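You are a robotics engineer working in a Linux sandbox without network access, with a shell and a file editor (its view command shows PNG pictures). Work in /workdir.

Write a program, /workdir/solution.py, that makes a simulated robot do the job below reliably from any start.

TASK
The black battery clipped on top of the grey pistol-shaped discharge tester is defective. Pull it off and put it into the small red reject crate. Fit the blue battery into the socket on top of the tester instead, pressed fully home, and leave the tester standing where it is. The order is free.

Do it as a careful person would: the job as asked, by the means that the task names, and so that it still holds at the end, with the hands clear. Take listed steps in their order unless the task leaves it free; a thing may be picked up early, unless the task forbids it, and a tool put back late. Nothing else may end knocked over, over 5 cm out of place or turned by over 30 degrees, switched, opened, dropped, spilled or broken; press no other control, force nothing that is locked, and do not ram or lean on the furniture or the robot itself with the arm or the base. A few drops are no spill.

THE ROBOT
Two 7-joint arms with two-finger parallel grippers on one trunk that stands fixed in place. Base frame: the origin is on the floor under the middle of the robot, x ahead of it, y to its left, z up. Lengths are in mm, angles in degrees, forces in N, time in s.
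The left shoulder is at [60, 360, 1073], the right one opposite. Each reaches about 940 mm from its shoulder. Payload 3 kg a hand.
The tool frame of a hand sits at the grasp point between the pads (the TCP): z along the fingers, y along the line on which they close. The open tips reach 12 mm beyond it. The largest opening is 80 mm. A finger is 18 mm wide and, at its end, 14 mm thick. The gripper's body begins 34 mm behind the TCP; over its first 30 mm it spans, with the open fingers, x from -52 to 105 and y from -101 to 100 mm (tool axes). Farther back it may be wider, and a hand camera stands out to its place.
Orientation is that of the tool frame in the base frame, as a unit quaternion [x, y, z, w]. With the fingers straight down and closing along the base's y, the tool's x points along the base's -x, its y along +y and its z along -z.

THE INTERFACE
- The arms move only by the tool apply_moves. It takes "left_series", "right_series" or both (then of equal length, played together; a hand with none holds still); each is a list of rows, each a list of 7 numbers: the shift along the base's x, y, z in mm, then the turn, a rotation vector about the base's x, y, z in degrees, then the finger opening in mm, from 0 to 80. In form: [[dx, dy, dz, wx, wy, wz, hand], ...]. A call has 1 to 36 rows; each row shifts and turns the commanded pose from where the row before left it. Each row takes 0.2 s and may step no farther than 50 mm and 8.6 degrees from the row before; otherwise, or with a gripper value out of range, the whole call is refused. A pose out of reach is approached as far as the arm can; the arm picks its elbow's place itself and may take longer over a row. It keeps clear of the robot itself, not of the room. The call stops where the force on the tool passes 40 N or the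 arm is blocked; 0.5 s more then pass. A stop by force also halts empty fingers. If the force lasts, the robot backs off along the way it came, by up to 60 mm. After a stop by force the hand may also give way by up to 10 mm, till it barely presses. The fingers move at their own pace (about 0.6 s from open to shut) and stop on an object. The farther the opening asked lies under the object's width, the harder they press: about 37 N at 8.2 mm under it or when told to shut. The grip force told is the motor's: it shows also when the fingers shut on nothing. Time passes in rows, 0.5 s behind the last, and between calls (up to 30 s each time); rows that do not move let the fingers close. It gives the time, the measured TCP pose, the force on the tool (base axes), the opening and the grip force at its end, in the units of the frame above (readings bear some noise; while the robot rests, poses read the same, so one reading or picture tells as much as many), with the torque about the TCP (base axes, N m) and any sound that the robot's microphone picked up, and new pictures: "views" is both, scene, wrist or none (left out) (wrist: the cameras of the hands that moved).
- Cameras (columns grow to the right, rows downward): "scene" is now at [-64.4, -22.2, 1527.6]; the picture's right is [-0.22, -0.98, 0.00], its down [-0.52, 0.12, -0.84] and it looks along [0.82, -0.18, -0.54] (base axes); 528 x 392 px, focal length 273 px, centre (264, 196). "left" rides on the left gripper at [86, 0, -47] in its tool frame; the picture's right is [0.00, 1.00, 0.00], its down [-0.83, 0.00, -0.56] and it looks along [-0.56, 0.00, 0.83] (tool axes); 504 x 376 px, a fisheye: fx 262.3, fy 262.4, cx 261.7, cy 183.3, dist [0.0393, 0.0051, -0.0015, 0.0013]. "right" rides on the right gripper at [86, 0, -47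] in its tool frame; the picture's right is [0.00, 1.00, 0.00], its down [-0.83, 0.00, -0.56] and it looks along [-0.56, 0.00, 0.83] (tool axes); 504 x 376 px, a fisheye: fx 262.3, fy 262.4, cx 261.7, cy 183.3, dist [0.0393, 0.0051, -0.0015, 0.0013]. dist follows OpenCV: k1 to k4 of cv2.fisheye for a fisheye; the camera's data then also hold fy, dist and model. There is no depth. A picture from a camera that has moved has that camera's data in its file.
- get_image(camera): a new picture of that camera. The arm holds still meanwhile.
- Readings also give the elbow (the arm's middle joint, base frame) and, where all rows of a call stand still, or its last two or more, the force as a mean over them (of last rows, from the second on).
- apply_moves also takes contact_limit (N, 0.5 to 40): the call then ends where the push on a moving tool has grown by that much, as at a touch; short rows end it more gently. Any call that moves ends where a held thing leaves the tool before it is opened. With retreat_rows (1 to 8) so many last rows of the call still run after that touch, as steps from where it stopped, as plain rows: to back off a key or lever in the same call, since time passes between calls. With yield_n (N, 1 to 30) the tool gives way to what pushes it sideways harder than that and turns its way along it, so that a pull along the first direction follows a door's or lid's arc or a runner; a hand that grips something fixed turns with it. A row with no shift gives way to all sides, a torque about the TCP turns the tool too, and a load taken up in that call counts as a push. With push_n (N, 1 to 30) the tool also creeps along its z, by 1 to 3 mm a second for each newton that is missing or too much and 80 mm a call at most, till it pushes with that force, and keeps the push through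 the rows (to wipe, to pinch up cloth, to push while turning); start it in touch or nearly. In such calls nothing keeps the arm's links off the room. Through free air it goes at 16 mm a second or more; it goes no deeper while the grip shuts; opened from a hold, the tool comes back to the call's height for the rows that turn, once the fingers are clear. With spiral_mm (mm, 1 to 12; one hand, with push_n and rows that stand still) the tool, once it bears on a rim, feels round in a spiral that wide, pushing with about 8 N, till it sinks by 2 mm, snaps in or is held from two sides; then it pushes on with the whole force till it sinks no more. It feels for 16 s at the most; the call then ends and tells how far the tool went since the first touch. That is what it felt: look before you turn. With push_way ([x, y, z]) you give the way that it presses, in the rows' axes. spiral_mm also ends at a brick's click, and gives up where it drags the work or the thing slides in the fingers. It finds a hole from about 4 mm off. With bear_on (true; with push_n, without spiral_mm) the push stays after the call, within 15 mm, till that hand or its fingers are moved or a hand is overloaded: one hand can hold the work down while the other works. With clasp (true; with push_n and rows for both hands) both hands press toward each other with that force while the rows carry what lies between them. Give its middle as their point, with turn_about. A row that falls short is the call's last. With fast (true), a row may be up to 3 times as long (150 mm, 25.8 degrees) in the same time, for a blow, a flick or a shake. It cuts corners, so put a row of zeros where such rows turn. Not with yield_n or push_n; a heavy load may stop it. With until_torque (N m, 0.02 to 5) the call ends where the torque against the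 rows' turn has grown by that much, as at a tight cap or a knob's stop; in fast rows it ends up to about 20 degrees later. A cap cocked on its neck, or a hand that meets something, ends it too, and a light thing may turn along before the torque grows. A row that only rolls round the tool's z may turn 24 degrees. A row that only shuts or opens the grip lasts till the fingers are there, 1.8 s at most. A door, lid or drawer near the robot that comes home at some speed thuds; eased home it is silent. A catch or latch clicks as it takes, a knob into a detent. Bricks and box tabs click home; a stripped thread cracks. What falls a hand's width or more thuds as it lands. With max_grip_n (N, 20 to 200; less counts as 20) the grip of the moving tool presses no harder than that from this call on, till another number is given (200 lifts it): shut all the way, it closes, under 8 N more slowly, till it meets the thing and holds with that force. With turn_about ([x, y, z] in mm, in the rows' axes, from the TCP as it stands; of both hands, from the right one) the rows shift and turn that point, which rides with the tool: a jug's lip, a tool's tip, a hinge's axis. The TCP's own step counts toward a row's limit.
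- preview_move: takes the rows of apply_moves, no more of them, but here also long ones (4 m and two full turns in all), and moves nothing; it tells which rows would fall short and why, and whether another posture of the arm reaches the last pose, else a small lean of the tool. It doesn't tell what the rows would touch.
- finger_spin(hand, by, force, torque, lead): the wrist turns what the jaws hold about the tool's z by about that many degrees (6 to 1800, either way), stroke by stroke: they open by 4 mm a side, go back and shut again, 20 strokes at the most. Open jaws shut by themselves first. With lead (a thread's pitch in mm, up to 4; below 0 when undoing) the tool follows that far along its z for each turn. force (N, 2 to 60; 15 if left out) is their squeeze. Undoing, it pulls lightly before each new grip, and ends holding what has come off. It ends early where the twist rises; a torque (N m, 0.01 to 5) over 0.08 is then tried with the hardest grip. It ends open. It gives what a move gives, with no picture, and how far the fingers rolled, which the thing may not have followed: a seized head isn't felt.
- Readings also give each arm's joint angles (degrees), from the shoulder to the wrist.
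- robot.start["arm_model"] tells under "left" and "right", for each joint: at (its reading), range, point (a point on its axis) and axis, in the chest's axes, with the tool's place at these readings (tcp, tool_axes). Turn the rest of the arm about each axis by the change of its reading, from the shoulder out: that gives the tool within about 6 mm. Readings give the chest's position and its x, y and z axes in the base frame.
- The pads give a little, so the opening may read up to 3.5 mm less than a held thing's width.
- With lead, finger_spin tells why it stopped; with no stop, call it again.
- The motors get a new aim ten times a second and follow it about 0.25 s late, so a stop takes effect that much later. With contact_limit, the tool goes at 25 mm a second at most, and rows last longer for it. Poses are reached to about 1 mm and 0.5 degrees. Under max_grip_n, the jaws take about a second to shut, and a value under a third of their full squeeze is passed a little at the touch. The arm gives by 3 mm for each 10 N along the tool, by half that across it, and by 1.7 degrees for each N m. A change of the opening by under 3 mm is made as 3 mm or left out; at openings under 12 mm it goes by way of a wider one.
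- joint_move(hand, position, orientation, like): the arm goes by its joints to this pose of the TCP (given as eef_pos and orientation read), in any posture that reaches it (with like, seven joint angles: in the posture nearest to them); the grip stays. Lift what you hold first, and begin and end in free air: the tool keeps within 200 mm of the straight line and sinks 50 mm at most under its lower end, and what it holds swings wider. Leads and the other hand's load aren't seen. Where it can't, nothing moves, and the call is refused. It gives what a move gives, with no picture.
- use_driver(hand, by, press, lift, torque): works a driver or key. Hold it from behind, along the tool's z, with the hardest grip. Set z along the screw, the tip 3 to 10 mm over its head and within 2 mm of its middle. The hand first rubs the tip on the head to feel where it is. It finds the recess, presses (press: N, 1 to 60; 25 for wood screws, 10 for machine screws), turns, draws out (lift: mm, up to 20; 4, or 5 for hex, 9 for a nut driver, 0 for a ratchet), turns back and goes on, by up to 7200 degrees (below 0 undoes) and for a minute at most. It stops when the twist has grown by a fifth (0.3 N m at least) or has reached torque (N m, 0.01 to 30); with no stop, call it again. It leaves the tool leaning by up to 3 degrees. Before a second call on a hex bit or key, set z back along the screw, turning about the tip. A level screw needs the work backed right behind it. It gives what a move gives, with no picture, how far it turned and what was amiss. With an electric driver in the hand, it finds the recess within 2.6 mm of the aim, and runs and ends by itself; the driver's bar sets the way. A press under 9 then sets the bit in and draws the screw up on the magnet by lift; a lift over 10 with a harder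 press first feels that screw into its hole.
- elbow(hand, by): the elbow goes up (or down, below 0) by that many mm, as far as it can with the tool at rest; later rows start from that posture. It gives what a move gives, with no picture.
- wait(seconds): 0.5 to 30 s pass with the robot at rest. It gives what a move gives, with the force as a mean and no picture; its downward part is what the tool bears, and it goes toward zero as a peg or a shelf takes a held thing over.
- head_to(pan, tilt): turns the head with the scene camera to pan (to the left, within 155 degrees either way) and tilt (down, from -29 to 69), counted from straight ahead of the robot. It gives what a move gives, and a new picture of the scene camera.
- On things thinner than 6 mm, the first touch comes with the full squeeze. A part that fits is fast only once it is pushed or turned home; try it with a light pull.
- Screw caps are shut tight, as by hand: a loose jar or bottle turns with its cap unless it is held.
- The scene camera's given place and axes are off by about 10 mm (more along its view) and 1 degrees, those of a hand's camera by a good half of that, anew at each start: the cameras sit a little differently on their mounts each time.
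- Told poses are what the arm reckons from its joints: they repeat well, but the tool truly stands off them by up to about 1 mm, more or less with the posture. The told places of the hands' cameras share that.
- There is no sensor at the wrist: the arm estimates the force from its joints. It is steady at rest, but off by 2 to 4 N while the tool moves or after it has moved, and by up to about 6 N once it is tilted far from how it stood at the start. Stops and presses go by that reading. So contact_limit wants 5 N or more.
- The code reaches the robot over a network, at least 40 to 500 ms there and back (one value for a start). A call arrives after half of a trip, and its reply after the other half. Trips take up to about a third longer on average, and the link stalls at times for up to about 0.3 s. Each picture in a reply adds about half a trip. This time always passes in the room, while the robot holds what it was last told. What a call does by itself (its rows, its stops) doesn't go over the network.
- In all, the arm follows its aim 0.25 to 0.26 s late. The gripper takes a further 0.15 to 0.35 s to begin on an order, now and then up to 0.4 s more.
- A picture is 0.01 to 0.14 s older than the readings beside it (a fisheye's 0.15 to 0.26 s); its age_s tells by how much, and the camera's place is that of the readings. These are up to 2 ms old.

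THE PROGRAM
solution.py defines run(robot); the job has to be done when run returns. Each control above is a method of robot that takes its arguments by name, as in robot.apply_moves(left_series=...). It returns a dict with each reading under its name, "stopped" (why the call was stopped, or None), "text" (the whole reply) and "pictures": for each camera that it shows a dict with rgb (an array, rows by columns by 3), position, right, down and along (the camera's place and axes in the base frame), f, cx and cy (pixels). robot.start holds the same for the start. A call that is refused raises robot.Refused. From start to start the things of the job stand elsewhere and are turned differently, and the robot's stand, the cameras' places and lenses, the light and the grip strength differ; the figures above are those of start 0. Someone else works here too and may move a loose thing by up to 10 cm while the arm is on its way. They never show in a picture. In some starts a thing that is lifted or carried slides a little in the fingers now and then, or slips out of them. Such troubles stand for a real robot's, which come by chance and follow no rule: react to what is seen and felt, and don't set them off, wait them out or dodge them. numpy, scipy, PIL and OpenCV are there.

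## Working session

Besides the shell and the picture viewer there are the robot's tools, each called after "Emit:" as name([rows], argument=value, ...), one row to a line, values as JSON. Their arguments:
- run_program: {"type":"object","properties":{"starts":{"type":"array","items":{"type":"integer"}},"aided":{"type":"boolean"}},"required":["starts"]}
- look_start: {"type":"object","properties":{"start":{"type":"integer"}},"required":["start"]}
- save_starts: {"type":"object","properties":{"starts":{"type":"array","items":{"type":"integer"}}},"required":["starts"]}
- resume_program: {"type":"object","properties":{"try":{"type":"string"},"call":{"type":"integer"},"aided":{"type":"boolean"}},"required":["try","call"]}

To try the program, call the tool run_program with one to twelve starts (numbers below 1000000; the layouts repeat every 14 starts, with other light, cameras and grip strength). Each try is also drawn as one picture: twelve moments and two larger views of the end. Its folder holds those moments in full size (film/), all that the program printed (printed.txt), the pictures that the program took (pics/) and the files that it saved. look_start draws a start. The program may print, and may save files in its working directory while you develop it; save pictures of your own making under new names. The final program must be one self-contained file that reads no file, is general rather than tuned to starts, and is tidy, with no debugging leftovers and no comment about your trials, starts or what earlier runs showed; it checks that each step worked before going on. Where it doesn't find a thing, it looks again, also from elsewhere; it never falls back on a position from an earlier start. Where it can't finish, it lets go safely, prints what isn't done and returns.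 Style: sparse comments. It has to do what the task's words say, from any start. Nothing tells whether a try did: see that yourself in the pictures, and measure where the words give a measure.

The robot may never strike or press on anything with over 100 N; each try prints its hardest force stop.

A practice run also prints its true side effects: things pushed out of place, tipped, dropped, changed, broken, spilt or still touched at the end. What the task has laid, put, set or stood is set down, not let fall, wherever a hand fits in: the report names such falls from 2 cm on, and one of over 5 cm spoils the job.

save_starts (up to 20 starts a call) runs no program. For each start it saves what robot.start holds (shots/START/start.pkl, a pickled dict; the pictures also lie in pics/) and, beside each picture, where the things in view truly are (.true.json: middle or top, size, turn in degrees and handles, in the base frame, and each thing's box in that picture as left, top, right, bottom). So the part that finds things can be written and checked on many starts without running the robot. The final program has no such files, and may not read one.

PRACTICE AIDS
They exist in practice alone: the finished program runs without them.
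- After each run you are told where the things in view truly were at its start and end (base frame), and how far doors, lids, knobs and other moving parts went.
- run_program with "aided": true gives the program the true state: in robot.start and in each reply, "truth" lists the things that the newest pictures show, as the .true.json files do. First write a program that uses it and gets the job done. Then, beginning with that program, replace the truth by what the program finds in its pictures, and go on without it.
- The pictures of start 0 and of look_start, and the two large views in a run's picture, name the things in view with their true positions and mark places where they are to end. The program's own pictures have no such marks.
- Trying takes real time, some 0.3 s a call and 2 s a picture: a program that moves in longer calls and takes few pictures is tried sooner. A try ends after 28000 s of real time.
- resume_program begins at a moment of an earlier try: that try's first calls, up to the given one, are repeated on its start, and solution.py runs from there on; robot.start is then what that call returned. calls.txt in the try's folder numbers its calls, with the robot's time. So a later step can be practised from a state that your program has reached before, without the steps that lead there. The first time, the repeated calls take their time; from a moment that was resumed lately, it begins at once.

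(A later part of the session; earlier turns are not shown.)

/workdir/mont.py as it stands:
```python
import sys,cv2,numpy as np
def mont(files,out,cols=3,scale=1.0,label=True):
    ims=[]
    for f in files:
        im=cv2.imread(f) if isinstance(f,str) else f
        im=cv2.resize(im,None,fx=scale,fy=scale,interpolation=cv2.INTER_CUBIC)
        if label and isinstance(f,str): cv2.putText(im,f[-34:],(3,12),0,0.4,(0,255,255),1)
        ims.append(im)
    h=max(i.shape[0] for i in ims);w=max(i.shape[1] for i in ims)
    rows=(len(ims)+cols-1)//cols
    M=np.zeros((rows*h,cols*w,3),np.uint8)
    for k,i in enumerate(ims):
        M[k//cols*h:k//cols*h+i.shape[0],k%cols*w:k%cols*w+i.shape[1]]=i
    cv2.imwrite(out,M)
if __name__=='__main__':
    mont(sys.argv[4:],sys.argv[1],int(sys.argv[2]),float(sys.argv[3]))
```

View /workdir/tmp/m.png

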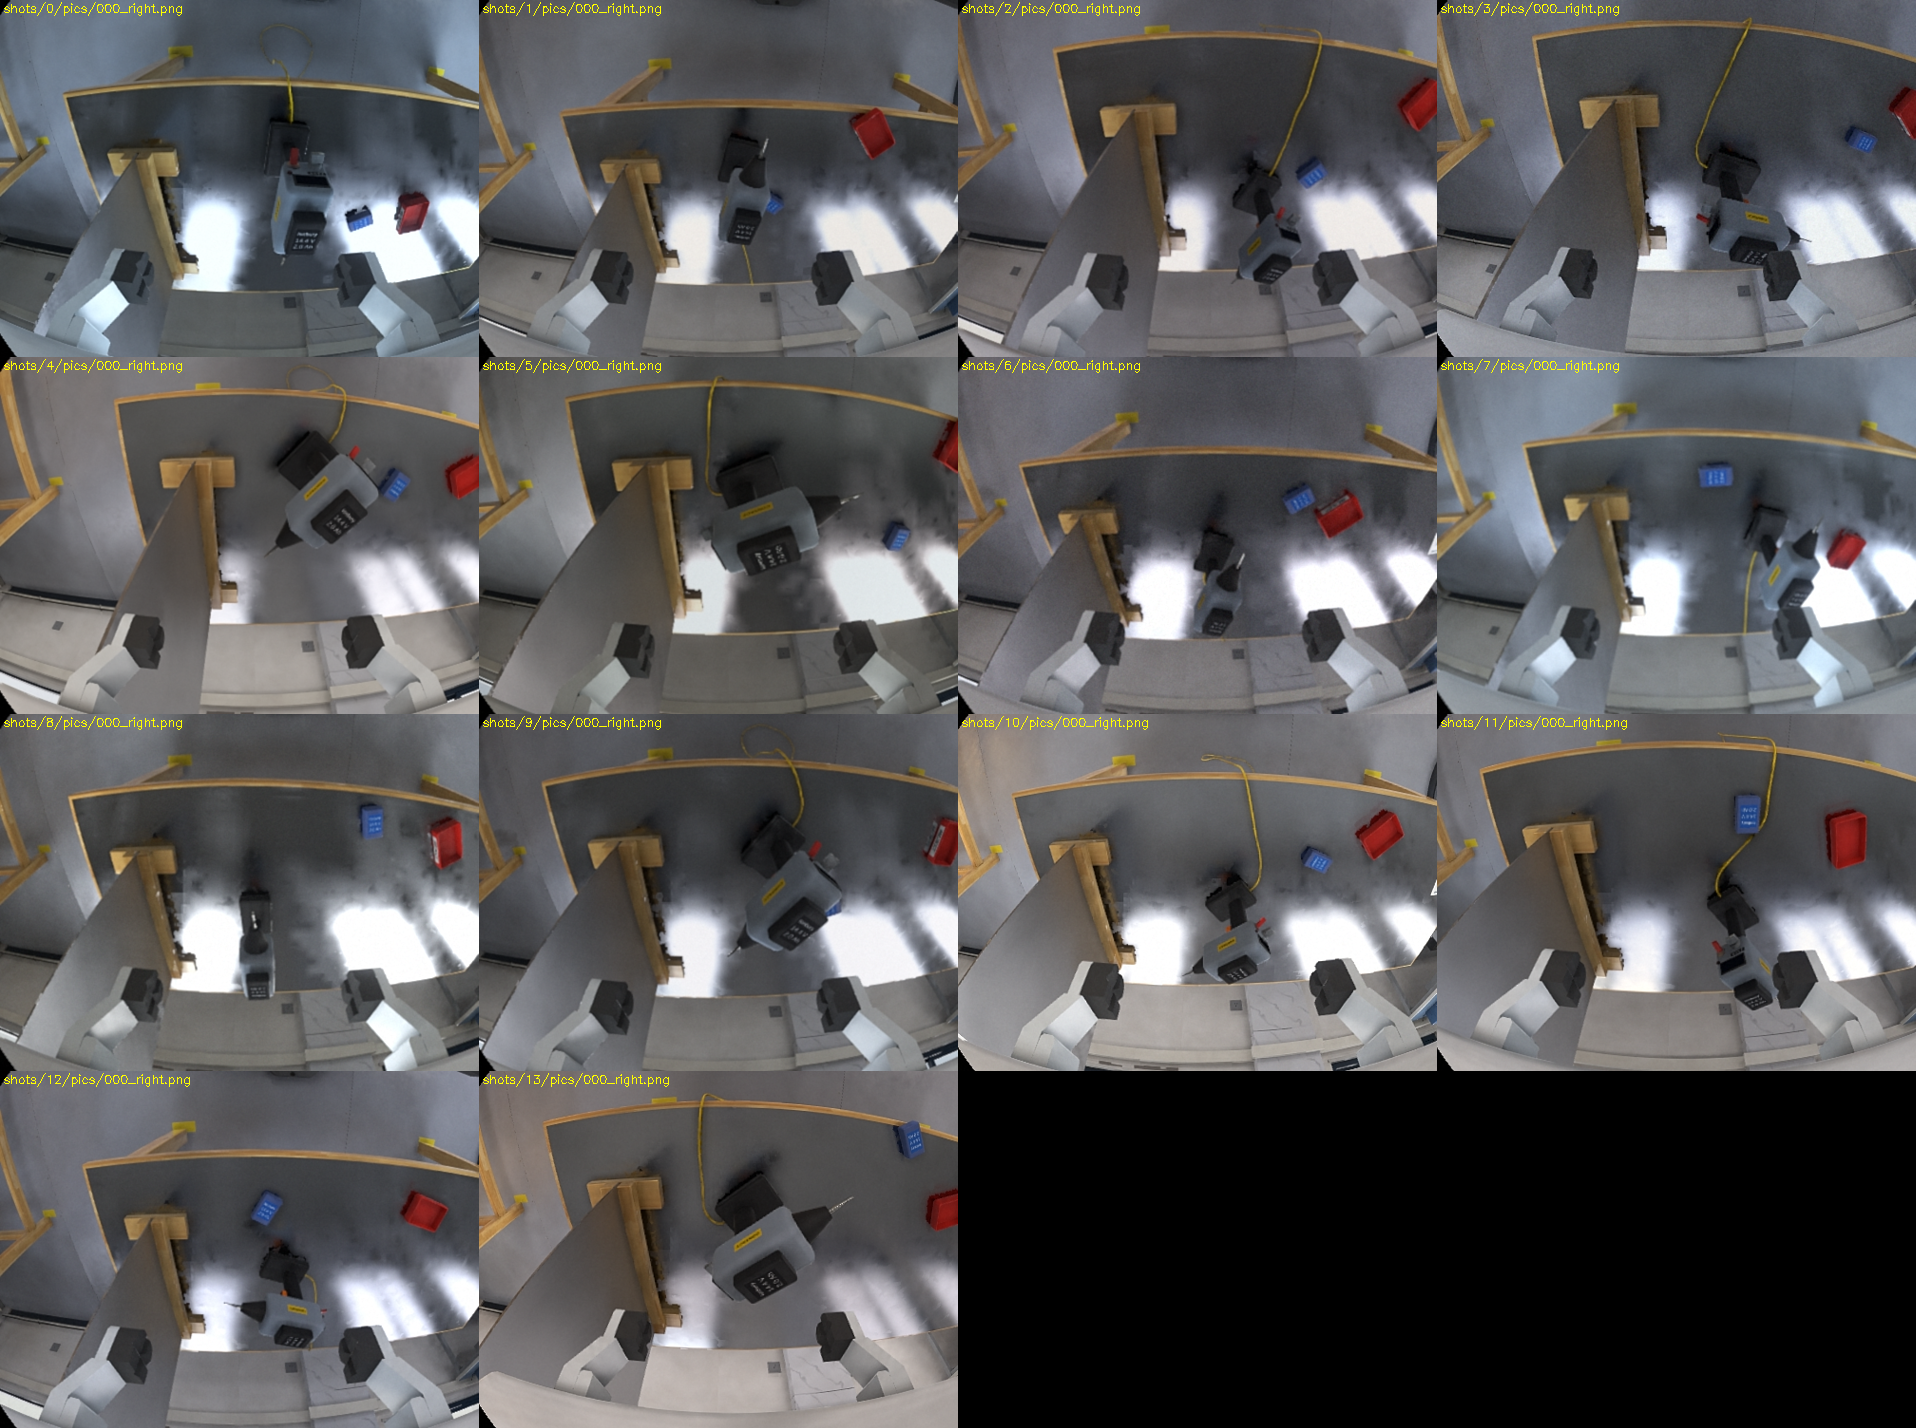

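```bash
cd /workdir; cat > base_x.py <<'E'
import numpy as np, cv2, pickle, time
from scipy.spatial.transform import Rotation as Rot

def tool_rot(az, tilt=0.0):
    """fingers down, leaning by tilt toward azimuth az; camera on the side opposite az"""
    return Rot.from_euler('z', az, degrees=True) * Rot.from_euler('y', -tilt, degrees=True) * Rot.from_quat([0, 1, 0, 0])

class X:
    def __init__(s, robot):
        s.r = robot; s.last = robot.start; s.n = 0
        s.p = {h: np.array(robot.start[h + '_eef_pos']) for h in ('left', 'right')}
        s.R = {h: Rot.from_quat(robot.start[h + '_orientation']) for h in ('left', 'right')}
        s.g = {h: 80 if robot.start[h+'_gripper_force']<5 else 0 for h in ('left', 'right')}
    def rows(s, h, p, R, g, step=40, astep=8):
        d = np.array(p, float) - s.p[h]; w = (R * s.R[h].inv()).as_rotvec(degrees=True)
        n = int(max(1, np.ceil(np.linalg.norm(d) / step), np.ceil(np.linalg.norm(w) / astep)))
        return [[*map(float, d / n), *map(float, w / n), float(g)]] * n
    def go(s, h, p=None, R=None, g=None, step=40, astep=8, quiet=False, **k):
        p = s.p[h] if p is None else np.array(p, float); R = s.R[h] if R is None else R; g = s.g[h] if g is None else g
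        rows = s.rows(h, p, R, g, step, astep)
        while rows:
            o = s.r.apply_moves(**{h + '_series': rows[:36]}, **k); rows = rows[36:]
            if o['stopped']: break
        s.last = o; s.g[h] = g
        s.p[h], s.R[h] = p, R
        e = np.array(o[h + '_eef_pos']) - p
        if o['stopped'] or 'push_n' in k: s.sync(h)
        if not quiet: print(o['clock'], h, o[h + '_eef_pos'], 'err', e.round(1), 'F', o[h + '_wrist_force'], 'M', o[h + '_moment'], 'gap', o[h + '_finger_gap'], o[h + '_gripper_force'], o['stopped'], [l for l in o['text'].split('\n') if not l.startswith(('left_','right_','chest','head','clock'))])
        return o
    def sync(s, h):
        s.p[h] = np.array(s.last[h + '_eef_pos']); s.R[h] = Rot.from_quat(s.last[h + '_orientation'])
    def snap(s, cam, name):
        o = s.r.get_image(camera=cam)
        pickle.dump(o, open(f'{name}.pkl', 'wb'))
        return o

def truth(o):
    T = {}
    tr = o['truth']
    for t in (tr['things'] if isinstance(tr, dict) else tr):
        n = t['name']
        if n == 'battery pack': n = 'old' if t['centre'][2] > 900 else 'new'
        T[n] = t
    return T
E
cat base_x.py > solution.py; cat >> solution.py <<'E'
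def run(robot):
    x = X(robot)
    print(robot.start['truth'])
    T = truth(robot.start)
    c = np.array(T['old']['centre']); az = T['old']['yaw'] - 90
    h = 'right'
    o = robot.preview_move(right_series=[[200, 0, -100, 0, 0, 0, 80], [400, 0, -100, 0, 0, 0, 80], [-400, 0, 0, 0, 0, 170, 80], [0, 0, 0, 0, 0, 170, 80]])
    print(o)
    x.go(h, c + [0, 0, 160], tool_rot(az))
    o = x.snap(h, 'a1'); print(o['text']); print(o.keys())
    x.go(h, c + [0, 0, 80]); x.snap(h, 'a2')
    x.go(h, c + [60, 0, 80], tool_rot(az, -30)); x.snap(h, 'a3')
    x.go(h, c + [0, 0, 40], tool_rot(az)); x.snap(h, 'a4')
    x.go('left', c + [-20, 230, -60], tool_rot(-90, 50)); x.snap('left', 'b1')
    x.go(h, c + [0, 0, 3]); x.snap(h, 'a5')
    x.go(h, g=0); x.snap(h, 'a6'); x.snap('left', 'b2')
    for i in range(12):
        x.go(h, x.p[h] + [0, 0, 1.5])
    o = x.snap('left', 'b3'); print(o['truth'])
    x.snap(h, 'a7')
E
```

```text
(no output)
```

Emit:
run_program(starts=[0], aided=true)

```text
start 0: the program ran to its end; ended at 28 s after 30 calls; force stops 0; side effects: gun pack is still touched; picture: runs/003_start0/film.png
truly, at the start (base frame, mm): contact discharge gun middle [686.0, -192.0, 925.0], turned 86.0 degrees; battery pack middle [640.0, -188.0, 1063.0], turned 86.0 degrees; reject dish middle [856.0, 258.0, 815.0], turned 11.0 degrees; battery pack middle [867.0, 66.0, 813.0], turned 26.0 degrees; discharge gun power switch middle [550.0, -202.0, 981.0], turned to -0.0 degrees (shut 0.0, open 48.0); discharge gun voltage dial middle [555.0, -167.0, 986.0], turned to 0.0 degrees (shut 0.0, open 180.0)
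truly, at the end (base frame, mm): contact discharge gun middle [686.0, -193.0, 942.0], turned 86.0 degrees; battery pack middle [640.0, -189.0, 1080.0], turned 86.0 degrees; reject dish middle [856.0, 258.0, 815.0], turned 11.0 degrees; battery pack middle [867.0, 66.0, 813.0], turned 26.0 degrees; discharge gun voltage dial middle [554.0, -169.0, 1004.0], turned to 0.0 degrees (shut 0.0, open 180.0); discharge gun power switch middle [549.0, -203.0, 999.0], turned to -0.0 degrees (shut 0.0, open 48.0); contact discharge gun trigger middle [648.0, -190.0, 954.0], slid to -0.0 (shut 0.0, open 6.0)
truly, parts that move: discharge gun power switch turns from 0 (shut) to 48 (open) degrees: -0 at the start, -0 to -0 on the way, -0 at the end; discharge gun voltage dial turns from 0 (shut) to 180 (open) degrees: 0 at the start, 0 to 0 on the way, 0 at the end; contact discharge gun trigger slides from 0 (shut) to 6 (open) mm: -0 at the start, -0 to -0 on the way, -0 at the end
-4.7] F [-0.7, -1.2, -11.8] M [0.07, 0.15, 0.02] gap 50.0 37.0 None ["right joints allow a turn about the tool's z of: [90.0, -230.0]"]
22.7 right [629.5, -188.0, 1075.3] err [-10.5   0.   -1.2] F [-0.2, -0.2, -13.1] M [0.0, 0.17, 0.13] gap 50.0 36.6 None ["right joints allow a turn about the tool's z of: [90.0, -230.0]"]
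23.7 right [629.7, -188.1, 1076.5] err [-10.3  -0.1  -1.5] F [0.0, 1.5, -13.7] M [-0.11, 0.16, 0.08] gap 50.0 36.4 None ["right joints allow a turn about the tool's z of: [90.0, -230.0]"]
24.6 right [629.0, -188.4, 1078.7] err [-11.   -0.4  -0.8] F [1.0, 0.0, -12.2] M [0.09, 0.13, 0.06] gap 50.0 37.3 None ["right joints allow a turn about the tool's z of: [90.0, -230.0]"]
25.6 right [629.3, -188.6, 1079.8] err [-10.7  -0.6  -1.2] F [0.1, -0.7, -11.7] M [0.2, 0.09, 0.1] gap 50.0 37.1 None ["right joints allow a turn about the tool's z of: [90.0, -230.0]"]
26.6 right [629.6, -188.5, 1081.4] err [-10.4  -0.5  -1.1] F [0.1, -1.6, -12.3] M [0.19, 0.18, 0.06] gap 50.0 37.0 None ["right joints allow a turn about the tool's z of: [90.0, -230.0]"]
27.5 right [628.9, -188.0, 1083.0] err [-11.1   0.   -1. ] F [-0.1, -2.2, -12.5] M [0.11, 0.17, 0.04] gap 50.0 37.0 None ["right joints allow a turn about the tool's z of: [90.0, -230.0]"]
[{'name': 'contact discharge gun', 'centre': [686.0, -193.0, 942.0], 'size': [90.0, 243.0, 250.0], 'yaw': 86.0, 'tilt': 0, 'foot_top_z': [817.0, 1068.0]}, {'name': 'battery pack', 'centre': [640.0, -189.0, 1081.0], 'size': [50.0, 80.0, 26.0], 'yaw': 86.0, 'tilt': 0, 'foot_top_z': [1067.0, 1094.0]}, {'name': 'reject dish', 'centre': [856.0, 258.0, 815.0], 'size': [130.0, 90.0, 30.0], 'yaw': 11.0, 'tilt': 0, 'foot_top_z': [800.0, 830.0]}, {'name': 'battery pack', 'centre': [867.0, 66.0, 813.0], 'size': [50.0, 80.0, 26.0], 'yaw': 26.0, 'tilt': 0, 'foot_top_z': [800.0, 826.0]}, {'name': 'discharge gun voltage dial', 'centre': [554.0, -169.0, 1004.0], 'handles': [[547.0, -168.0, 1004.0]], 'moves': 'turns', 'axis': [1.0, -0.08, 0.0], 'pivot': [566.0, -170.0, 1004.0], 'now': 0.0, 'shut_open': [0.0, 180.0]}, {'name': 'discharge gun power switch', 'centre': [549.0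, -203.0, 999.0], 'handles': [[543.0, -203.0, 996.0]], 'moves': 'turns', 'axis': [0.08, 1.0, 0.0], 'pivot': [563.0, -204.0, 1005.0], 'now': -0.0, 'shut_open': [0.0, 48.0]}, {'name': 'contact discharge gun trigger', 'centre': [648.0, -190.0, 954.0], 'handles': [[655.0, -190.0, 954.0]], 'moves': 'slides', 'axis': [-1.0, 0.08, 0.0], 'now': -0.0, 'shut_open': [0.0, 6.0]}]
```

```bash
cd /workdir/runs/003_start0; ls . pics; sed -n 2,40p printed.txt | cut -c1-900; python3 ../../mont.py ../../tmp/m.png 3 1.3 $(ls pics/*.png | grep -v 000_ | head -9)
```

```text
.:
a1.pkl
a2.pkl
a3.pkl
a4.pkl
a5.pkl
a6.pkl
a7.pkl
b1.pkl
b2.pkl
b3.pkl
calls.txt
film
film.png
pics
printed.txt
solution.py

pics:
000_left.json
000_left.png
000_right.json
000_right.png
000_scene.json
000_scene.png
003_right.json
003_right.png
005_right.json
005_right.png
008_right.json
008_right.png
010_right.json
010_right.png
013_left.json
013_left.png
015_right.json
015_right.png
017_right.json
017_right.png
018_left.json
018_left.png
033_left.json
033_left.png
035_right.json
035_right.png
{'stopped': None, 'text': 'right hand would fall short: row 2, 3, 4 (row 2: the arm is stretched; short by 235.0 mm and 0.0 degrees; another posture of the arm reaches the last pose)', 'right hand would fall short': 'row 2, 3, 4 (row 2: the arm is stretched; short by 235.0 mm and 0.0 degrees; another posture of the arm reaches the last pose)', 'truth': [{'name': 'contact discharge gun', 'centre': [686.0, -192.0, 925.0], 'size': [90.0, 243.0, 250.0], 'yaw': 86.0, 'tilt': 0, 'foot_top_z': [800.0, 1050.0]}, {'name': 'battery pack', 'centre': [640.0, -188.0, 1063.0], 'size': [50.0, 80.0, 26.0], 'yaw': 86.0, 'tilt': 0, 'foot_top_z': [1050.0, 1076.0]}, {'name': 'reject dish', 'centre': [856.0, 258.0, 815.0], 'size': [130.0, 90.0, 30.0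], 'yaw': 11.0, 'tilt': 0, 'foot_top_z': [800.0, 830.0]}, {'name': 'battery pack', 'centre': [867.0, 66.0, 813.0], 'size': [50.0, 80.0, 26.0], 'yaw': 26.0, 'tilt'
2.2 right [639.6, -187.4, 1223.3] err [-0.4  0.6  0.3] F [-0.8, -1.7, 1.1] M [0.19, -0.11, 0.09] gap 80.0 0.0 None ["right joints allow a turn about the tool's z of: [90.0, -230.0]"]
taken
dict_keys(['stopped', 'text', 'taken', 'truth', 'pictures'])
3.7 right [640.2, -187.9, 1142.3] err [ 0.2  0.1 -0.7] F [0.1, -0.4, 1.6] M [0.05, 0.09, 0.05] gap 80.0 0.1 None ["right joints allow a turn about the tool's z of: [90.0, -230.0]"]
5.8 right [689.5, -188.1, 1141.8] err [-10.5  -0.1  -1.2] F [2.5, -0.5, 0.3] M [0.07, 0.32, 0.07] gap 80.0 0.1 None ['right hand out of reach, approached as far as the arm can: row 4 (row 4: the arm is stretched; short by 11.0 mm and 5.0 degrees)', "right joints allow a turn about the tool's z of: [100.0, -240.0]"]
7.9 right [629.6, -187.4, 1101.9] err [-10.4   0.6  -1.1] F [1.1, -1.1, 0.9] M [0.12, 0.25, 0.0] gap 80.0 0.1 None ["right joints allow a turn about the tool's z of: [90.0, -230.0]"]
11.6 left [620.4, 41.5, 1003.3] err [ 0.4 -0.5  0.3] F [0.0, 1.4, 2.9] M [0.01, -0.13, 0.14] gap 80.0 0.0 None ["left joints allow a turn about the tool's z of: [90.0, -230.0]"]
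13.0 right [629.0, -188.0, 1066.2] err [-11.    0.    0.2] F [-0.3, -0.8, 3.0] M [0.21, 0.09, 0.0] gap 80.0 0.1 None ["right joints allow a turn about the tool's z of: [90.0, -230.0]"]
15.2 right [629.3, -187.6, 1065.7] err [-10.7   0.4  -0.3] F [-0.2, 2.6, 1.5] M [0.01, 0.12, 0.01] gap 50.0 36.8 None ["right joints allow a turn about the tool's z of: [90.0, -230.0]"]
17.0 right [629.4, -187.5, 1065.7] err [-10.6   0.5  -1.8] F [-0.8, 2.0, -1.2] M [-0.05, -0.11, 0.01] gap 50.0 37.1 None ["right joints allow a turn about the tool's z of: [90.0, -230.0]"]
17.9 right [629.4, -187.7, 1065.7] err [-10.6   0.3  -3.3] F [1.2, 0.8, -6.4] M [0.17, 0.09, 0.09] gap 50.0 36.7 None ["right joints allow a turn about the tool's z of: [90.0, -230.0]"]
18.9 right [629.6, -187.6, 1065.8] err [-10.4   0.4  -4.7] F [0.7, -0.1, -10.1] M [0.14, 0.13, 0.08] gap 50.0 37.2 None ["right joints allow a turn about the tool's z of: [90.0, -230.0]"]
19.8 right [629.5, -187.9, 1066.8] err [-10.5   0.1  -5.2] F [0.0, -0.3, -11.8] M [-0.02, 0.23, 0.09] gap 50.0 37.5 None ["right joints allow a turn about the tool's z of: [90.0, -230.0]"]
20.8 right [629.9, -187.8, 1068.9] err [-10.1   0.2  -4.6] F [1.0, -1.8, -12.2] M [0.15, 0.41, 0.06] gap 50.0 36.8 None ["right joints allow a turn about the tool's z of: [90.0, -230.0]"]
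21.7 right [629.5, -188.0, 1070.3] err [-10.5   0.   -4.7] F [-0.7, -1.2, -11.8] M [0.07, 0.15, 0.02] gap 50.0 37.0 None ["right joints allow a turn about the tool's z of: [90.0, -230.0]"]
22.7 right [629.5, -188.0, 1075.3] err [-10.5   0.   -1.2] F [-0.2, -0.2, -13.1] M [0.0, 0.17, 0.13] gap 50.0 36.6 None ["right joints allow a turn about the tool's z of: [90.0, -230.0]"]
23.7 right [629.7, -188.1, 1076.5] err [-10.3  -0.1  -1.5] F [0.0, 1.5, -13.7] M [-0.11, 0.16, 0.08] gap 50.0 36.4 None ["right joints allow a turn about the tool's z of: [90.0, -230.0]"]
24.6 right [629.0, -188.4, 1078.7] err [-11.   -0.4  -0.8] F [1.0, 0.0, -12.2] M [0.09, 0.13, 0.06] gap 50.0 37.3 None ["right joints allow a turn about the tool's z of: [90.0, -230.0]"]
25.6 right [629.3, -188.6, 1079.8] err [-10.7  -0.6  -1.2] F [0.1, -0.7, -11.7] M [0.2, 0.09, 0.1] gap 50.0 37.1 None ["right joints allow a turn about the tool's z of: [90.0, -230.0]"]
26.6 right [629.6, -188.5, 1081.4] err [-10.4  -0.5  -1.1] F [0.1, -1.6, -12.3] M [0.19, 0.18, 0.06] gap 50.0 37.0 None ["right joints allow a turn about the tool's z of: [90.0, -230.0]"]
27.5 right [628.9, -188.0, 1083.0] err [-11.1   0.   -1. ] F [-0.1, -2.2, -12.5] M [0.11, 0.17, 0.04] gap 50.0 37.0 None ["right joints allow a turn about the tool's z of: [90.0, -230.0]"]
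[{'name': 'contact discharge gun', 'centre': [686.0, -193.0, 942.0], 'size': [90.0, 243.0, 250.0], 'yaw': 86.0, 'tilt': 0, 'foot_top_z': [817.0, 1068.0]}, {'name': 'battery pack', 'centre': [640.0, -189.0, 1081.0], 'size': [50.0, 80.0, 26.0], 'yaw': 86.0, 'tilt': 0, 'foot_top_z': [1067.0, 1094.0]}, {'name': 'reject dish', 'centre': [856.0, 258.0, 815.0], 'size': [130.0, 90.0, 30.0], 'yaw': 11.0, 'tilt': 0, 'foot_top_z': [800.0, 830.0]}, {'name': 'battery pack', 'centre': [867.0, 66.0, 813.0], 'size': [50.0, 80.0, 26.0], 'yaw': 26.0, 'tilt': 0, 'foot_top_z': [800.0, 826.0]}, {'name': 'discharge gun voltage dial', 'centre': [554.0, -169.0, 1004.0], 'handles': [[547.0, -168.0, 1004.0]], 'moves': 'turns', 'axis': [1.0, -0.08, 0.0], 'pivot': [566.0, -170.0, 1004.0], 'now': 0.0, 'shut_open': [0.0, 180.0]}, {'name': 'discharge gun power switch', 'centre': [549.0, -203.0, 999.0], 'handles': [[54
```

View /workdir/tmp/m.png

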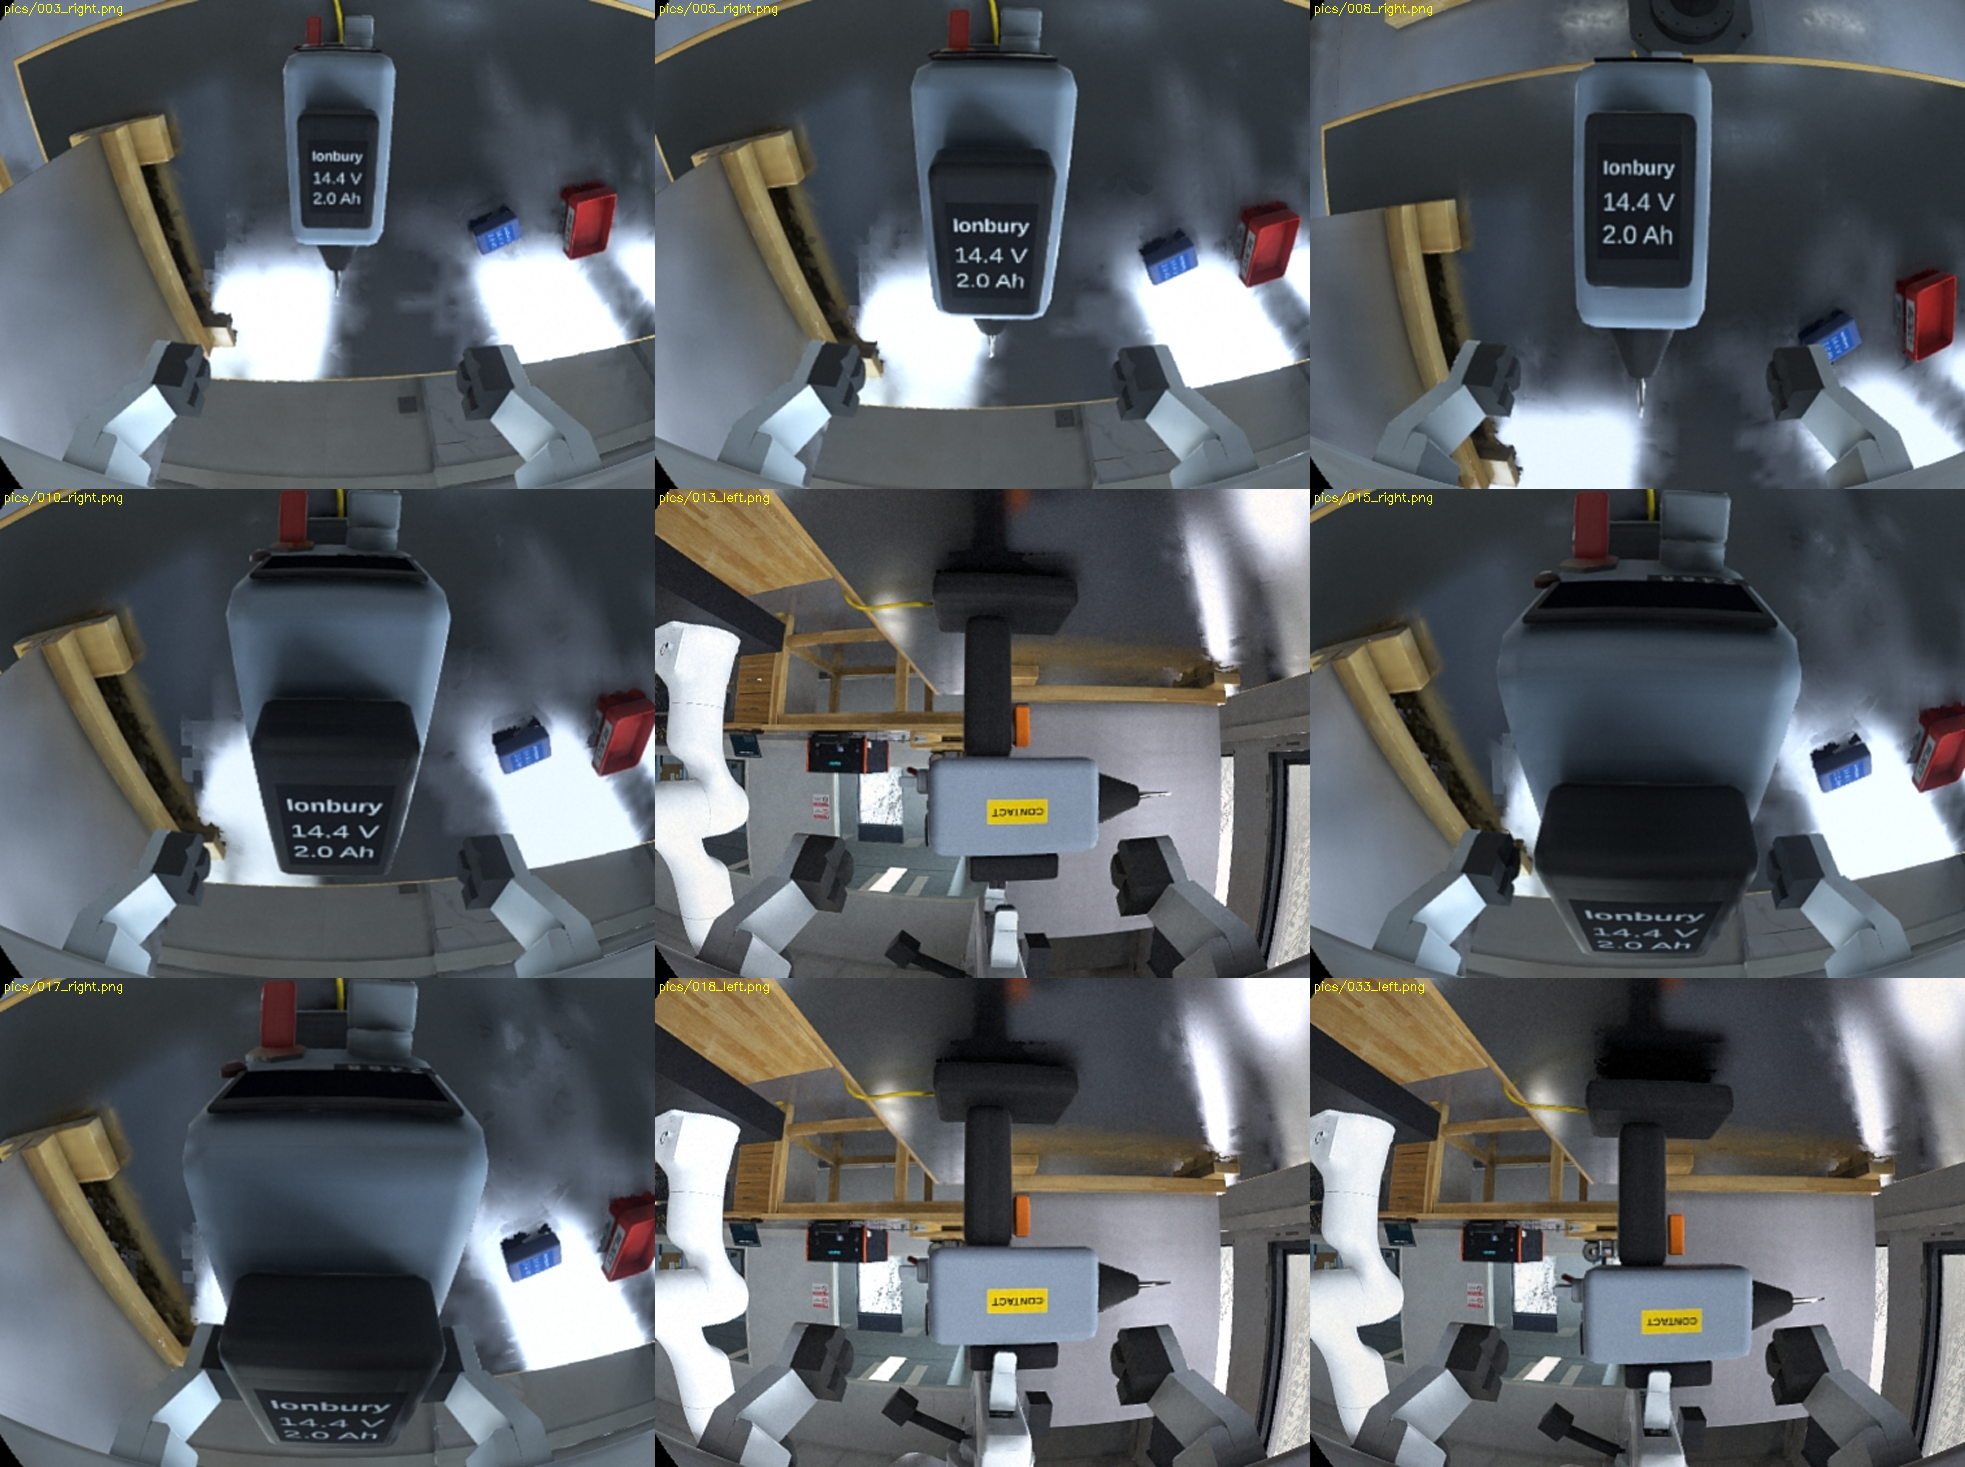

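```bash
cd /workdir; cat > geo.py <<'E'
import numpy as np, cv2, pickle
def project(cam, P):
    d = np.asarray(P, float) - cam['position']
    x, y, z = d @ cam['right'], d @ cam['down'], d @ cam['along']
    if cam.get('model') == 'fisheye':
        r = np.hypot(x, y) + 1e-9; th = np.arctan2(r, z); k = cam['dist']; t2 = th * th
        s = th * (1 + t2 * (k[0] + t2 * (k[1] + t2 * (k[2] + t2 * k[3])))) / r
    else:
        s = 1 / np.maximum(z, 1e-6)
    return np.stack([cam['cx'] + cam['f'] * x * s, cam['cy'] + cam.get('fy', cam['f']) * y * s], -1)
def ortho(cam, o, u, v, ur, vr, res):
    a = np.arange(ur[0], ur[1], res); b = np.arange(vr[0], vr[1], res)
    P = np.array(o) + a[None, :, None] * np.array(u) + b[:, None, None] * np.array(v)
    uv = project(cam, P).astype(np.float32)
    return cv2.remap(cam['rgb'], uv[..., 0], uv[..., 1], cv2.INTER_CUBIC)
def grid(im, ur, vr, res, step=10):
    im = im.copy()
    for a in range(int(np.ceil(ur[0] / step) * step), int(ur[1]), step):
        x = int((a - ur[0]) / res)
        if a % 20 == 0: cv2.putText(im, str(a), (x - 8, 10), 0, 0.33, (255, 255, 0))
        for b in range(int(np.ceil(vr[0] / step) * step), int(vr[1]), step):
            y = int((b - vr[0]) / res); im[y:y+1+(a%50==0 or b%50==0), x:x+1+(a%50==0 or b%50==0)] = (0, 255, 0)
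    for b in range(int(np.ceil(vr[0] / step) * step), int(vr[1]), step):
        if b % 20 == 0: cv2.putText(im, str(b), (0, int((b - vr[0]) / res) + 3), 0, 0.33, (255, 255, 0))
    return im
def load(f):
    return list(pickle.load(open(f, 'rb'))['pictures'].values())[0]
def gam(im,g=0.6): return (255*(im/255.)**g).astype(np.uint8)
E
python3 -c "
from geo import *
from mont import mont
c=np.array([640,-188,1050.]); a=np.radians(85.5-90); f=np.array([np.cos(a),np.sin(a),0]); l=np.array([-np.sin(a),np.cos(a),0]); z=np.array([0,0,1.])
cam=load('runs/003_start0/b1.pkl')
ims=[]
for off in (35,17):
    ims.append(grid(gam(ortho(cam,c+l*off,f,-z,(-120,190),(-40,270),.5)),(-120,190),(-40,270),.5)[...,::-1])
cam=load('runs/003_start0/a3.pkl')
for h in (-8,26):
    ims.append(grid(gam(ortho(cam,c+z*h,f,-l,(-100,100),(-50,50),1/3)),(-100,100),(-50,50),1/3)[...,::-1])
mont(ims,'tmp/m.png',2)
"
```

```text
(no output)
```

View /workdir/tmp/m.png

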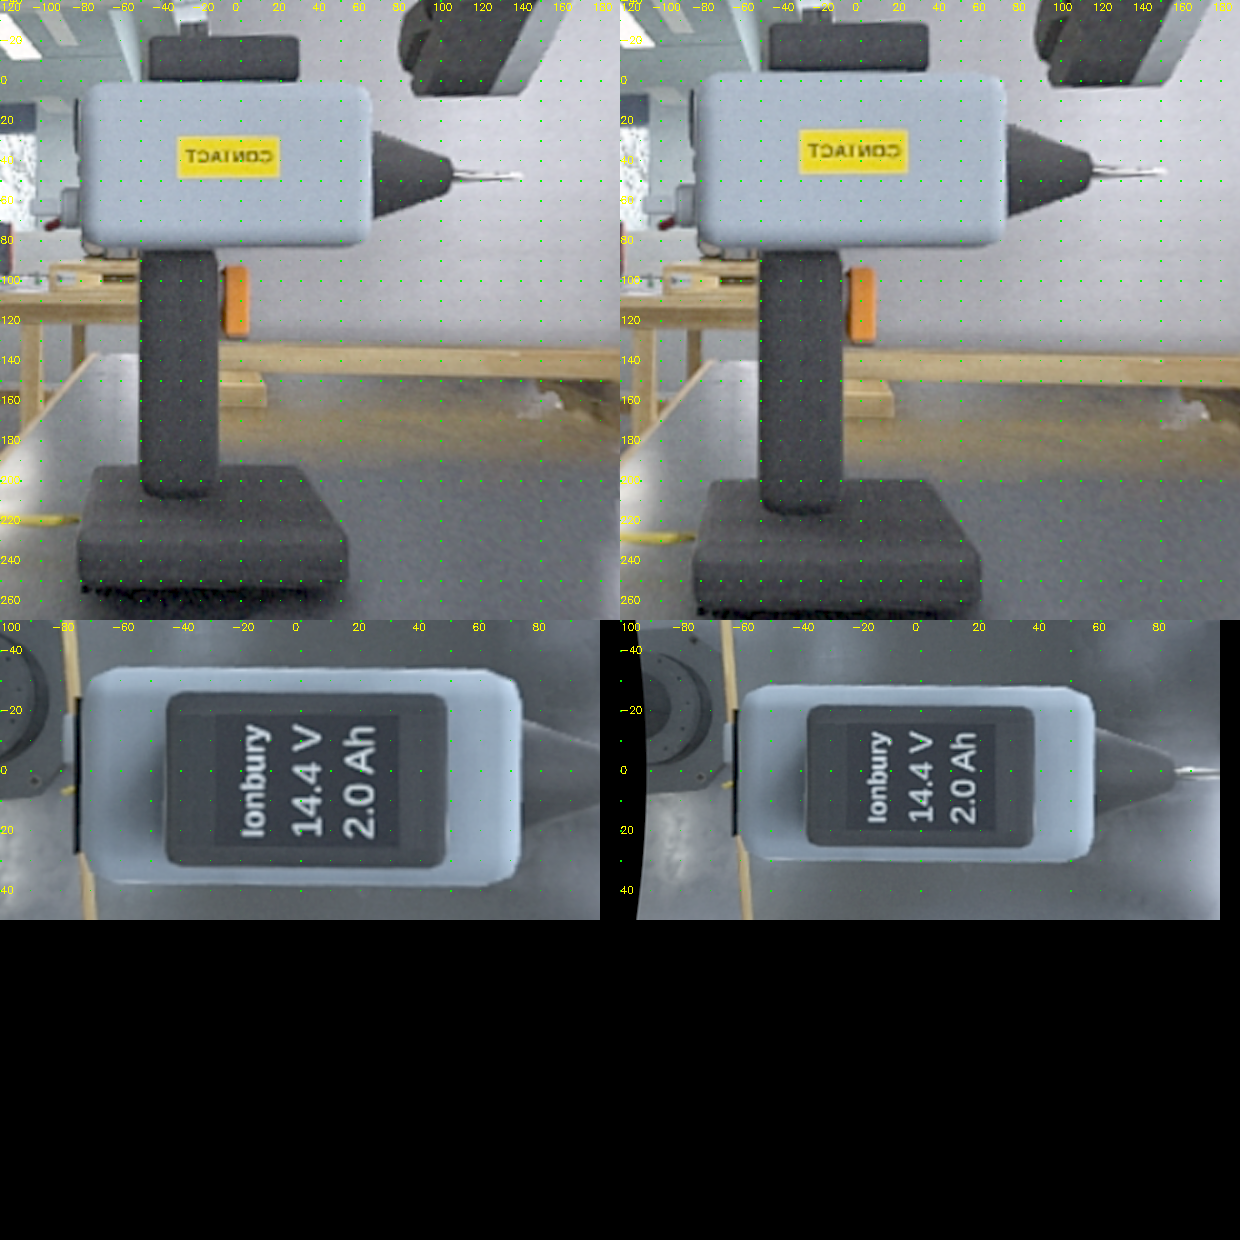

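```bash
cd /workdir; python3 - <<'E'
s=open('base_x.py').read()
s=s.replace("if o['stopped'] or 'push_n' in k: s.sync(h)","if o['stopped'] or 'push_n' in k or 'out of reach' in o['text']: s.sync(h)")
s=s.replace("('left_','right_','chest','head','clock')","('left_','right_','chest','head','clock','left joints','right joints')")
open('base_x.py','w').write(s)
E
cat base_x.py > solution.py; cat >> solution.py <<'E'
def run(robot):
    x = X(robot)
    T = truth(robot.start)
    c = np.array(T['old']['centre']); az = T['old']['yaw'] - 90.5
    G = Rot.from_euler('z', az, degrees=True); o0 = np.array([c[0], c[1], 800.])
    W = lambda *p: o0 + G.apply(p)
    h = 'right'
    x.go(h, c + [0, 0, 60], tool_rot(az))
    x.go('left', c + [0, 260, 120], tool_rot(-90, 56)); x.snap('left', 'g1')
    x.go('left', c + [-150, 260, 120], tool_rot(-60, 56)); x.snap('left', 'g2')
    R = tool_rot(az - 60, 40) * Rot.from_euler('z', -90, degrees=True)
    z = R.apply([0, 0, 1]); print('toolx', R.apply([1,0,0]))
    tip = W(-45, 30, 30)
    x.go('left', tip - z * 120 + [0, 0, 40], R, g=0)
    x.go('left', tip - z * 12 + [0, 0, 25], contact_limit=8); x.snap('scene', 's1')
    x.go('left', tip - z * 12 + [0, 0, 0], contact_limit=8)
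    o = robot.apply_moves(left_series=[[0,0,0,0,0,0,0]]*6, push_n=20, push_way=[0,0,-1], bear_on=True); print(o['text'])
    x.go(h, c + [0, 0, 3]); x.go(h, g=0)
    x.snap('scene', 's2')
    for i in range(14):
        o = x.go(h, x.p[h] + [0, 0, 1]); print('   L', o['left_wrist_force'])
    x.go(h, x.p[h] + [0, 0, 60]); x.snap(h, 'a1')
    x.last = o; x.sync('left')
    x.go('left', x.p['left'] + [0, 0, 25])
    x.go('left', tip - z * 120 + [0, 0, 40])
    x.go('left', c + [0, 200, 40], tool_rot(-90, 56)); x.snap('left', 'b1')
    x.go(h, x.p[h] + [0, 0, 100]); x.snap(h, 'a2'); x.snap('left', 'b2')
E
```

```text
(no output)
```

Emit:
run_program(starts=[0], aided=true)

```text
start 0: the program ran to its end; ended at 48 s after 36 calls; force stops 2, the hardest at 61 N; side effects: none; picture: runs/004_start0/film.png
truly, at the start (base frame, mm): contact discharge gun middle [686.0, -192.0, 925.0], turned 86.0 degrees; battery pack middle [640.0, -188.0, 1063.0], turned 86.0 degrees; reject dish middle [856.0, 258.0, 815.0], turned 11.0 degrees; battery pack middle [867.0, 66.0, 813.0], turned 26.0 degrees; discharge gun power switch middle [550.0, -202.0, 981.0], turned to -0.0 degrees (shut 0.0, open 48.0); discharge gun voltage dial middle [555.0, -167.0, 986.0], turned to 0.0 degrees (shut 0.0, open 180.0)
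truly, at the end (base frame, mm): contact discharge gun middle [679.0, -205.0, 925.0], turned 102.0 degrees; battery pack middle [634.0, -215.0, 1063.0], turned 102.0 degrees; reject dish middle [856.0, 258.0, 815.0], turned 11.0 degrees; battery pack middle [867.0, 66.0, 813.0], turned 26.0 degrees; discharge gun voltage dial middle [546.0, -220.0, 986.0], turned to 0.0 degrees (shut 0.0, open 180.0); contact discharge gun trigger middle [643.0, -213.0, 936.0], slid to -0.0 (shut 0.0, open 6.0); discharge gun power switch middle [552.0, -255.0, 981.0], turned to -0.0 degrees (shut 0.0, open 48.0)
truly, parts that move: discharge gun power switch turns from 0 (shut) to 48 (open) degrees: -0 at the start, -0 to -0 on the way, -0 at the end; discharge gun voltage dial turns from 0 (shut) to 180 (open) degrees: 0 at the start, 0 to 0 on the way, 0 at the end; contact discharge gun trigger slides from 0 (shut) to 6 (open) mm: -0 at the start, -0 to -0 on the way, -0 at the end
 err [ 0.1 -0.4  0.4] F [1.7, -1.8, -0.9] M [0.11, 0.11, 0.06] gap 0.0 28.9 None ['stops so far: 2, the hardest at 61 N']
   L [0.3, 2.0, 0.0]
29.6 right [639.6, -188.2, 1095.0] err [-0.1 -0.4  0.5] F [1.0, -0.8, -0.8] M [0.03, 0.03, -0.03] gap 0.0 28.6 None ['stops so far: 2, the hardest at 61 N']
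   L [0.4, 2.0, 0.0]
30.5 right [639.7, -188.3, 1096.0] err [ 0.  -0.5  0.5] F [1.0, -1.4, -0.4] M [0.17, 0.09, -0.01] gap 0.0 29.0 None ['stops so far: 2, the hardest at 61 N']
   L [0.3, 2.1, 0.0]
31.5 right [639.7, -188.3, 1096.8] err [ 0.  -0.5  0.3] F [0.8, -0.9, 0.9] M [0.06, 0.09, 0.01] gap 0.0 28.7 None ['stops so far: 2, the hardest at 61 N']
   L [0.5, 2.1, 0.0]
32.5 right [639.9, -188.4, 1097.8] err [ 0.2 -0.6  0.3] F [1.6, -0.8, -0.1] M [0.07, 0.15, 0.11] gap 0.0 28.5 None ['stops so far: 2, the hardest at 61 N']
   L [0.4, 2.1, -0.1]
33.5 right [640.0, -188.1, 1098.7] err [ 0.3 -0.3  0.2] F [1.4, -1.7, 0.8] M [0.15, 0.16, 0.15] gap 0.0 28.3 None ['stops so far: 2, the hardest at 61 N']
   L [0.2, 2.1, 0.0]
34.5 right [639.9, -188.1, 1098.7] err [ 0.2 -0.3 -0.8] F [1.5, -1.6, 0.7] M [0.15, 0.16, 0.14] gap 0.0 29.0 None ['stops so far: 2, the hardest at 61 N']
   L [0.3, 2.1, 0.1]
35.4 right [639.6, -188.2, 1099.9] err [-0.1 -0.4 -0.6] F [1.5, -1.3, -0.8] M [0.17, 0.2, 0.13] gap 0.0 28.6 None ['stops so far: 2, the hardest at 61 N']
   L [0.3, 2.0, -0.1]
36.4 right [639.9, -188.1, 1101.1] err [ 0.2 -0.3 -0.4] F [1.2, -0.6, -0.7] M [0.09, 0.15, 0.15] gap 0.0 28.9 None ['stops so far: 2, the hardest at 61 N']
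   L [0.3, 2.1, 0.0]
37.4 right [639.8, -188.0, 1102.2] err [ 0.1 -0.2 -0.3] F [0.3, -0.1, -1.0] M [0.08, 0.04, 0.13] gap 0.0 29.0 None ['stops so far: 2, the hardest at 61 N']
   L [0.3, 2.3, 0.0]
38.5 right [639.6, -188.2, 1163.1] err [-0.1 -0.4  0.6] F [1.3, -2.3, 0.5] M [0.32, 0.2, 0.08] gap 0.0 28.1 None ['stops so far: 2, the hardest at 61 N']
39.9 left [593.5, -146.8, 858.0] err [-0.6  0.4 -0.7] F [0.2, 3.9, -0.7] M [-0.2, -0.02, -0.22] gap 0.0 0.1 None ['stops so far: 2, the hardest at 61 N']
41.5 left [564.3, -84.5, 962.1] err [0.  0.4 0.2] F [0.9, 2.0, 0.9] M [-0.24, -0.02, -0.04] gap 0.0 0.1 None ['stops so far: 2, the hardest at 61 N']
45.1 left [639.5, 11.9, 1103.7] err [-0.5 -0.1  0.7] F [0.2, 1.8, 3.5] M [0.19, -0.17, 0.01] gap 0.0 0.0 None ['stops so far: 2, the hardest at 61 N']
46.8 right [639.3, -188.0, 1262.5] err [-0.4 -0.2  0. ] F [1.8, -1.5, 0.8] M [0.22, 0.26, 0.13] gap 0.0 28.5 None ['stops so far: 2, the hardest at 61 N']
```

```bash
cd /workdir/runs/004_start0; sed -n 1,34p printed.txt | cut -c1-400; ls pics | grep png; python3 ../../mont.py ../../tmp/m.png 2 1.5 $(ls pics/*.png | grep -v 000_ | head -4)
```

```text
2.1 right [639.8, -187.9, 1122.5] err [-0.2  0.1 -0.5] F [-0.7, -2.2, 2.3] M [0.31, -0.04, 0.09] gap 80.0 0.1 None []
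5.5 left [640.5, 71.6, 1183.3] err [ 0.5 -0.4  0.3] F [0.8, 1.9, 3.6] M [0.18, -0.16, 0.06] gap 80.0 0.2 None []
7.5 left [489.9, 71.8, 1182.3] err [-0.1 -0.2 -0.7] F [1.0, 1.7, 1.7] M [-0.1, -0.01, -0.16] gap 80.0 0.1 None []
toolx [-9.02585284e-01 -4.30511097e-01 -1.11022302e-16]
11.1 left [564.2, -85.5, 962.5] err [-0.1 -0.6  0.6] F [1.6, 1.6, 1.4] M [-0.23, 0.02, -0.04] gap 0.0 26.8 None []
14.9 left [581.8, -120.5, 906.1] err [-12.4  27.1  41.9] F [-0.2, 1.6, 1.8] M [-0.12, -0.13, 0.02] gap 0.0 26.5 stopped in row 2 (left hand): the force on the tool changed by as much as was asked; the commanded pose now lies on the row's line, as far along as the tool got ["stopped in row 2 (left hand): the force on the tool changed by as much as was asked; the commanded pose now lies on the row's
19.0 left [593.9, -148.1, 839.9] err [-0.3 -0.5  0.7] F [0.7, 2.4, 2.6] M [-0.13, 0.0, -0.02] gap 0.0 26.6 None []
clock: 20.2
left_eef_pos: [593.5, -147.5, 833.3]
left_orientation: [-0.208, 0.918, -0.33, 0.073]
left_wrist_force: [1.2, 2.2, 0.3]
left_mean force: [-0.12, 2.28, 4.77]
left_moment: [-0.18, -0.05, -0.14]
left_finger_gap: 10.0
left_gripper_force: 0.1
left_joint angles: [36.7, 45.0, 12.8, 96.9, 71.1, 5.1, -1.3]
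left_elbow: [273.9, 178.1, 1239.0]
right_eef_pos: [639.9, -187.9, 1122.6]
right_orientation: [0.039, 0.999, 0.002, 0.0]
right_wrist_force: [0.2, -0.8, 0.2]
right_mean force: [0.88, -0.5, 0.7]
right_moment: [0.23, 0.09, 0.08]
right_finger_gap: 80.0
right_gripper_force: 0.1
right_joint angles: [6.6, 8.3, 10.5, 100.5, -1.4, 71.3, 22.0]
right_elbow: [183.1, -330.2, 1374.2]
left joints allow a turn about the tool's z of: [320.0, -120.0]
chest position: [0.1, -0.1, 1073.0]
chest axes: [[1.0, 0.0, 0.0], [0.0, 1.0, 0.0001], [0.0, -0.0001, 1.0]]
head pan, tilt: [-12.5, 32.5]
stops so far: 1, the hardest at 40 N
stopped in row 3 (left hand): the force on the tool passed its limit at 40 N (the readings are from after the stop); the commanded pose is now the measured one
21.5 right [639.7, -187.8, 1088.5] err [-0.3  0.2 22.5] F [-0.7, -1.0, 1.4] M [0.11, 0.16, 0.04] gap 80.0 0.0 stopped in row 2 (right hand): the force on the tool passed its limit at 61 N (the readings are from after the stop); the commanded pose is now the measured one ['stops so far: 2, the hardest at 61 N', 'stopped in row 2 (right hand): the force on the tool passed its limit at 61 N (the read
23.4 right [639.7, -187.9, 1088.7] err [ 0.  -0.1  0.2] F [1.0, -0.5, 2.6] M [0.15, 0.14, 0.13] gap 0.0 29.2 None ['stops so far: 2, the hardest at 61 N']
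000_left.png
000_right.png
000_scene.png
004_left.png
006_left.png
010_scene.png
016_scene.png
034_right.png
039_left.png
042_right.png
043_left.png
```

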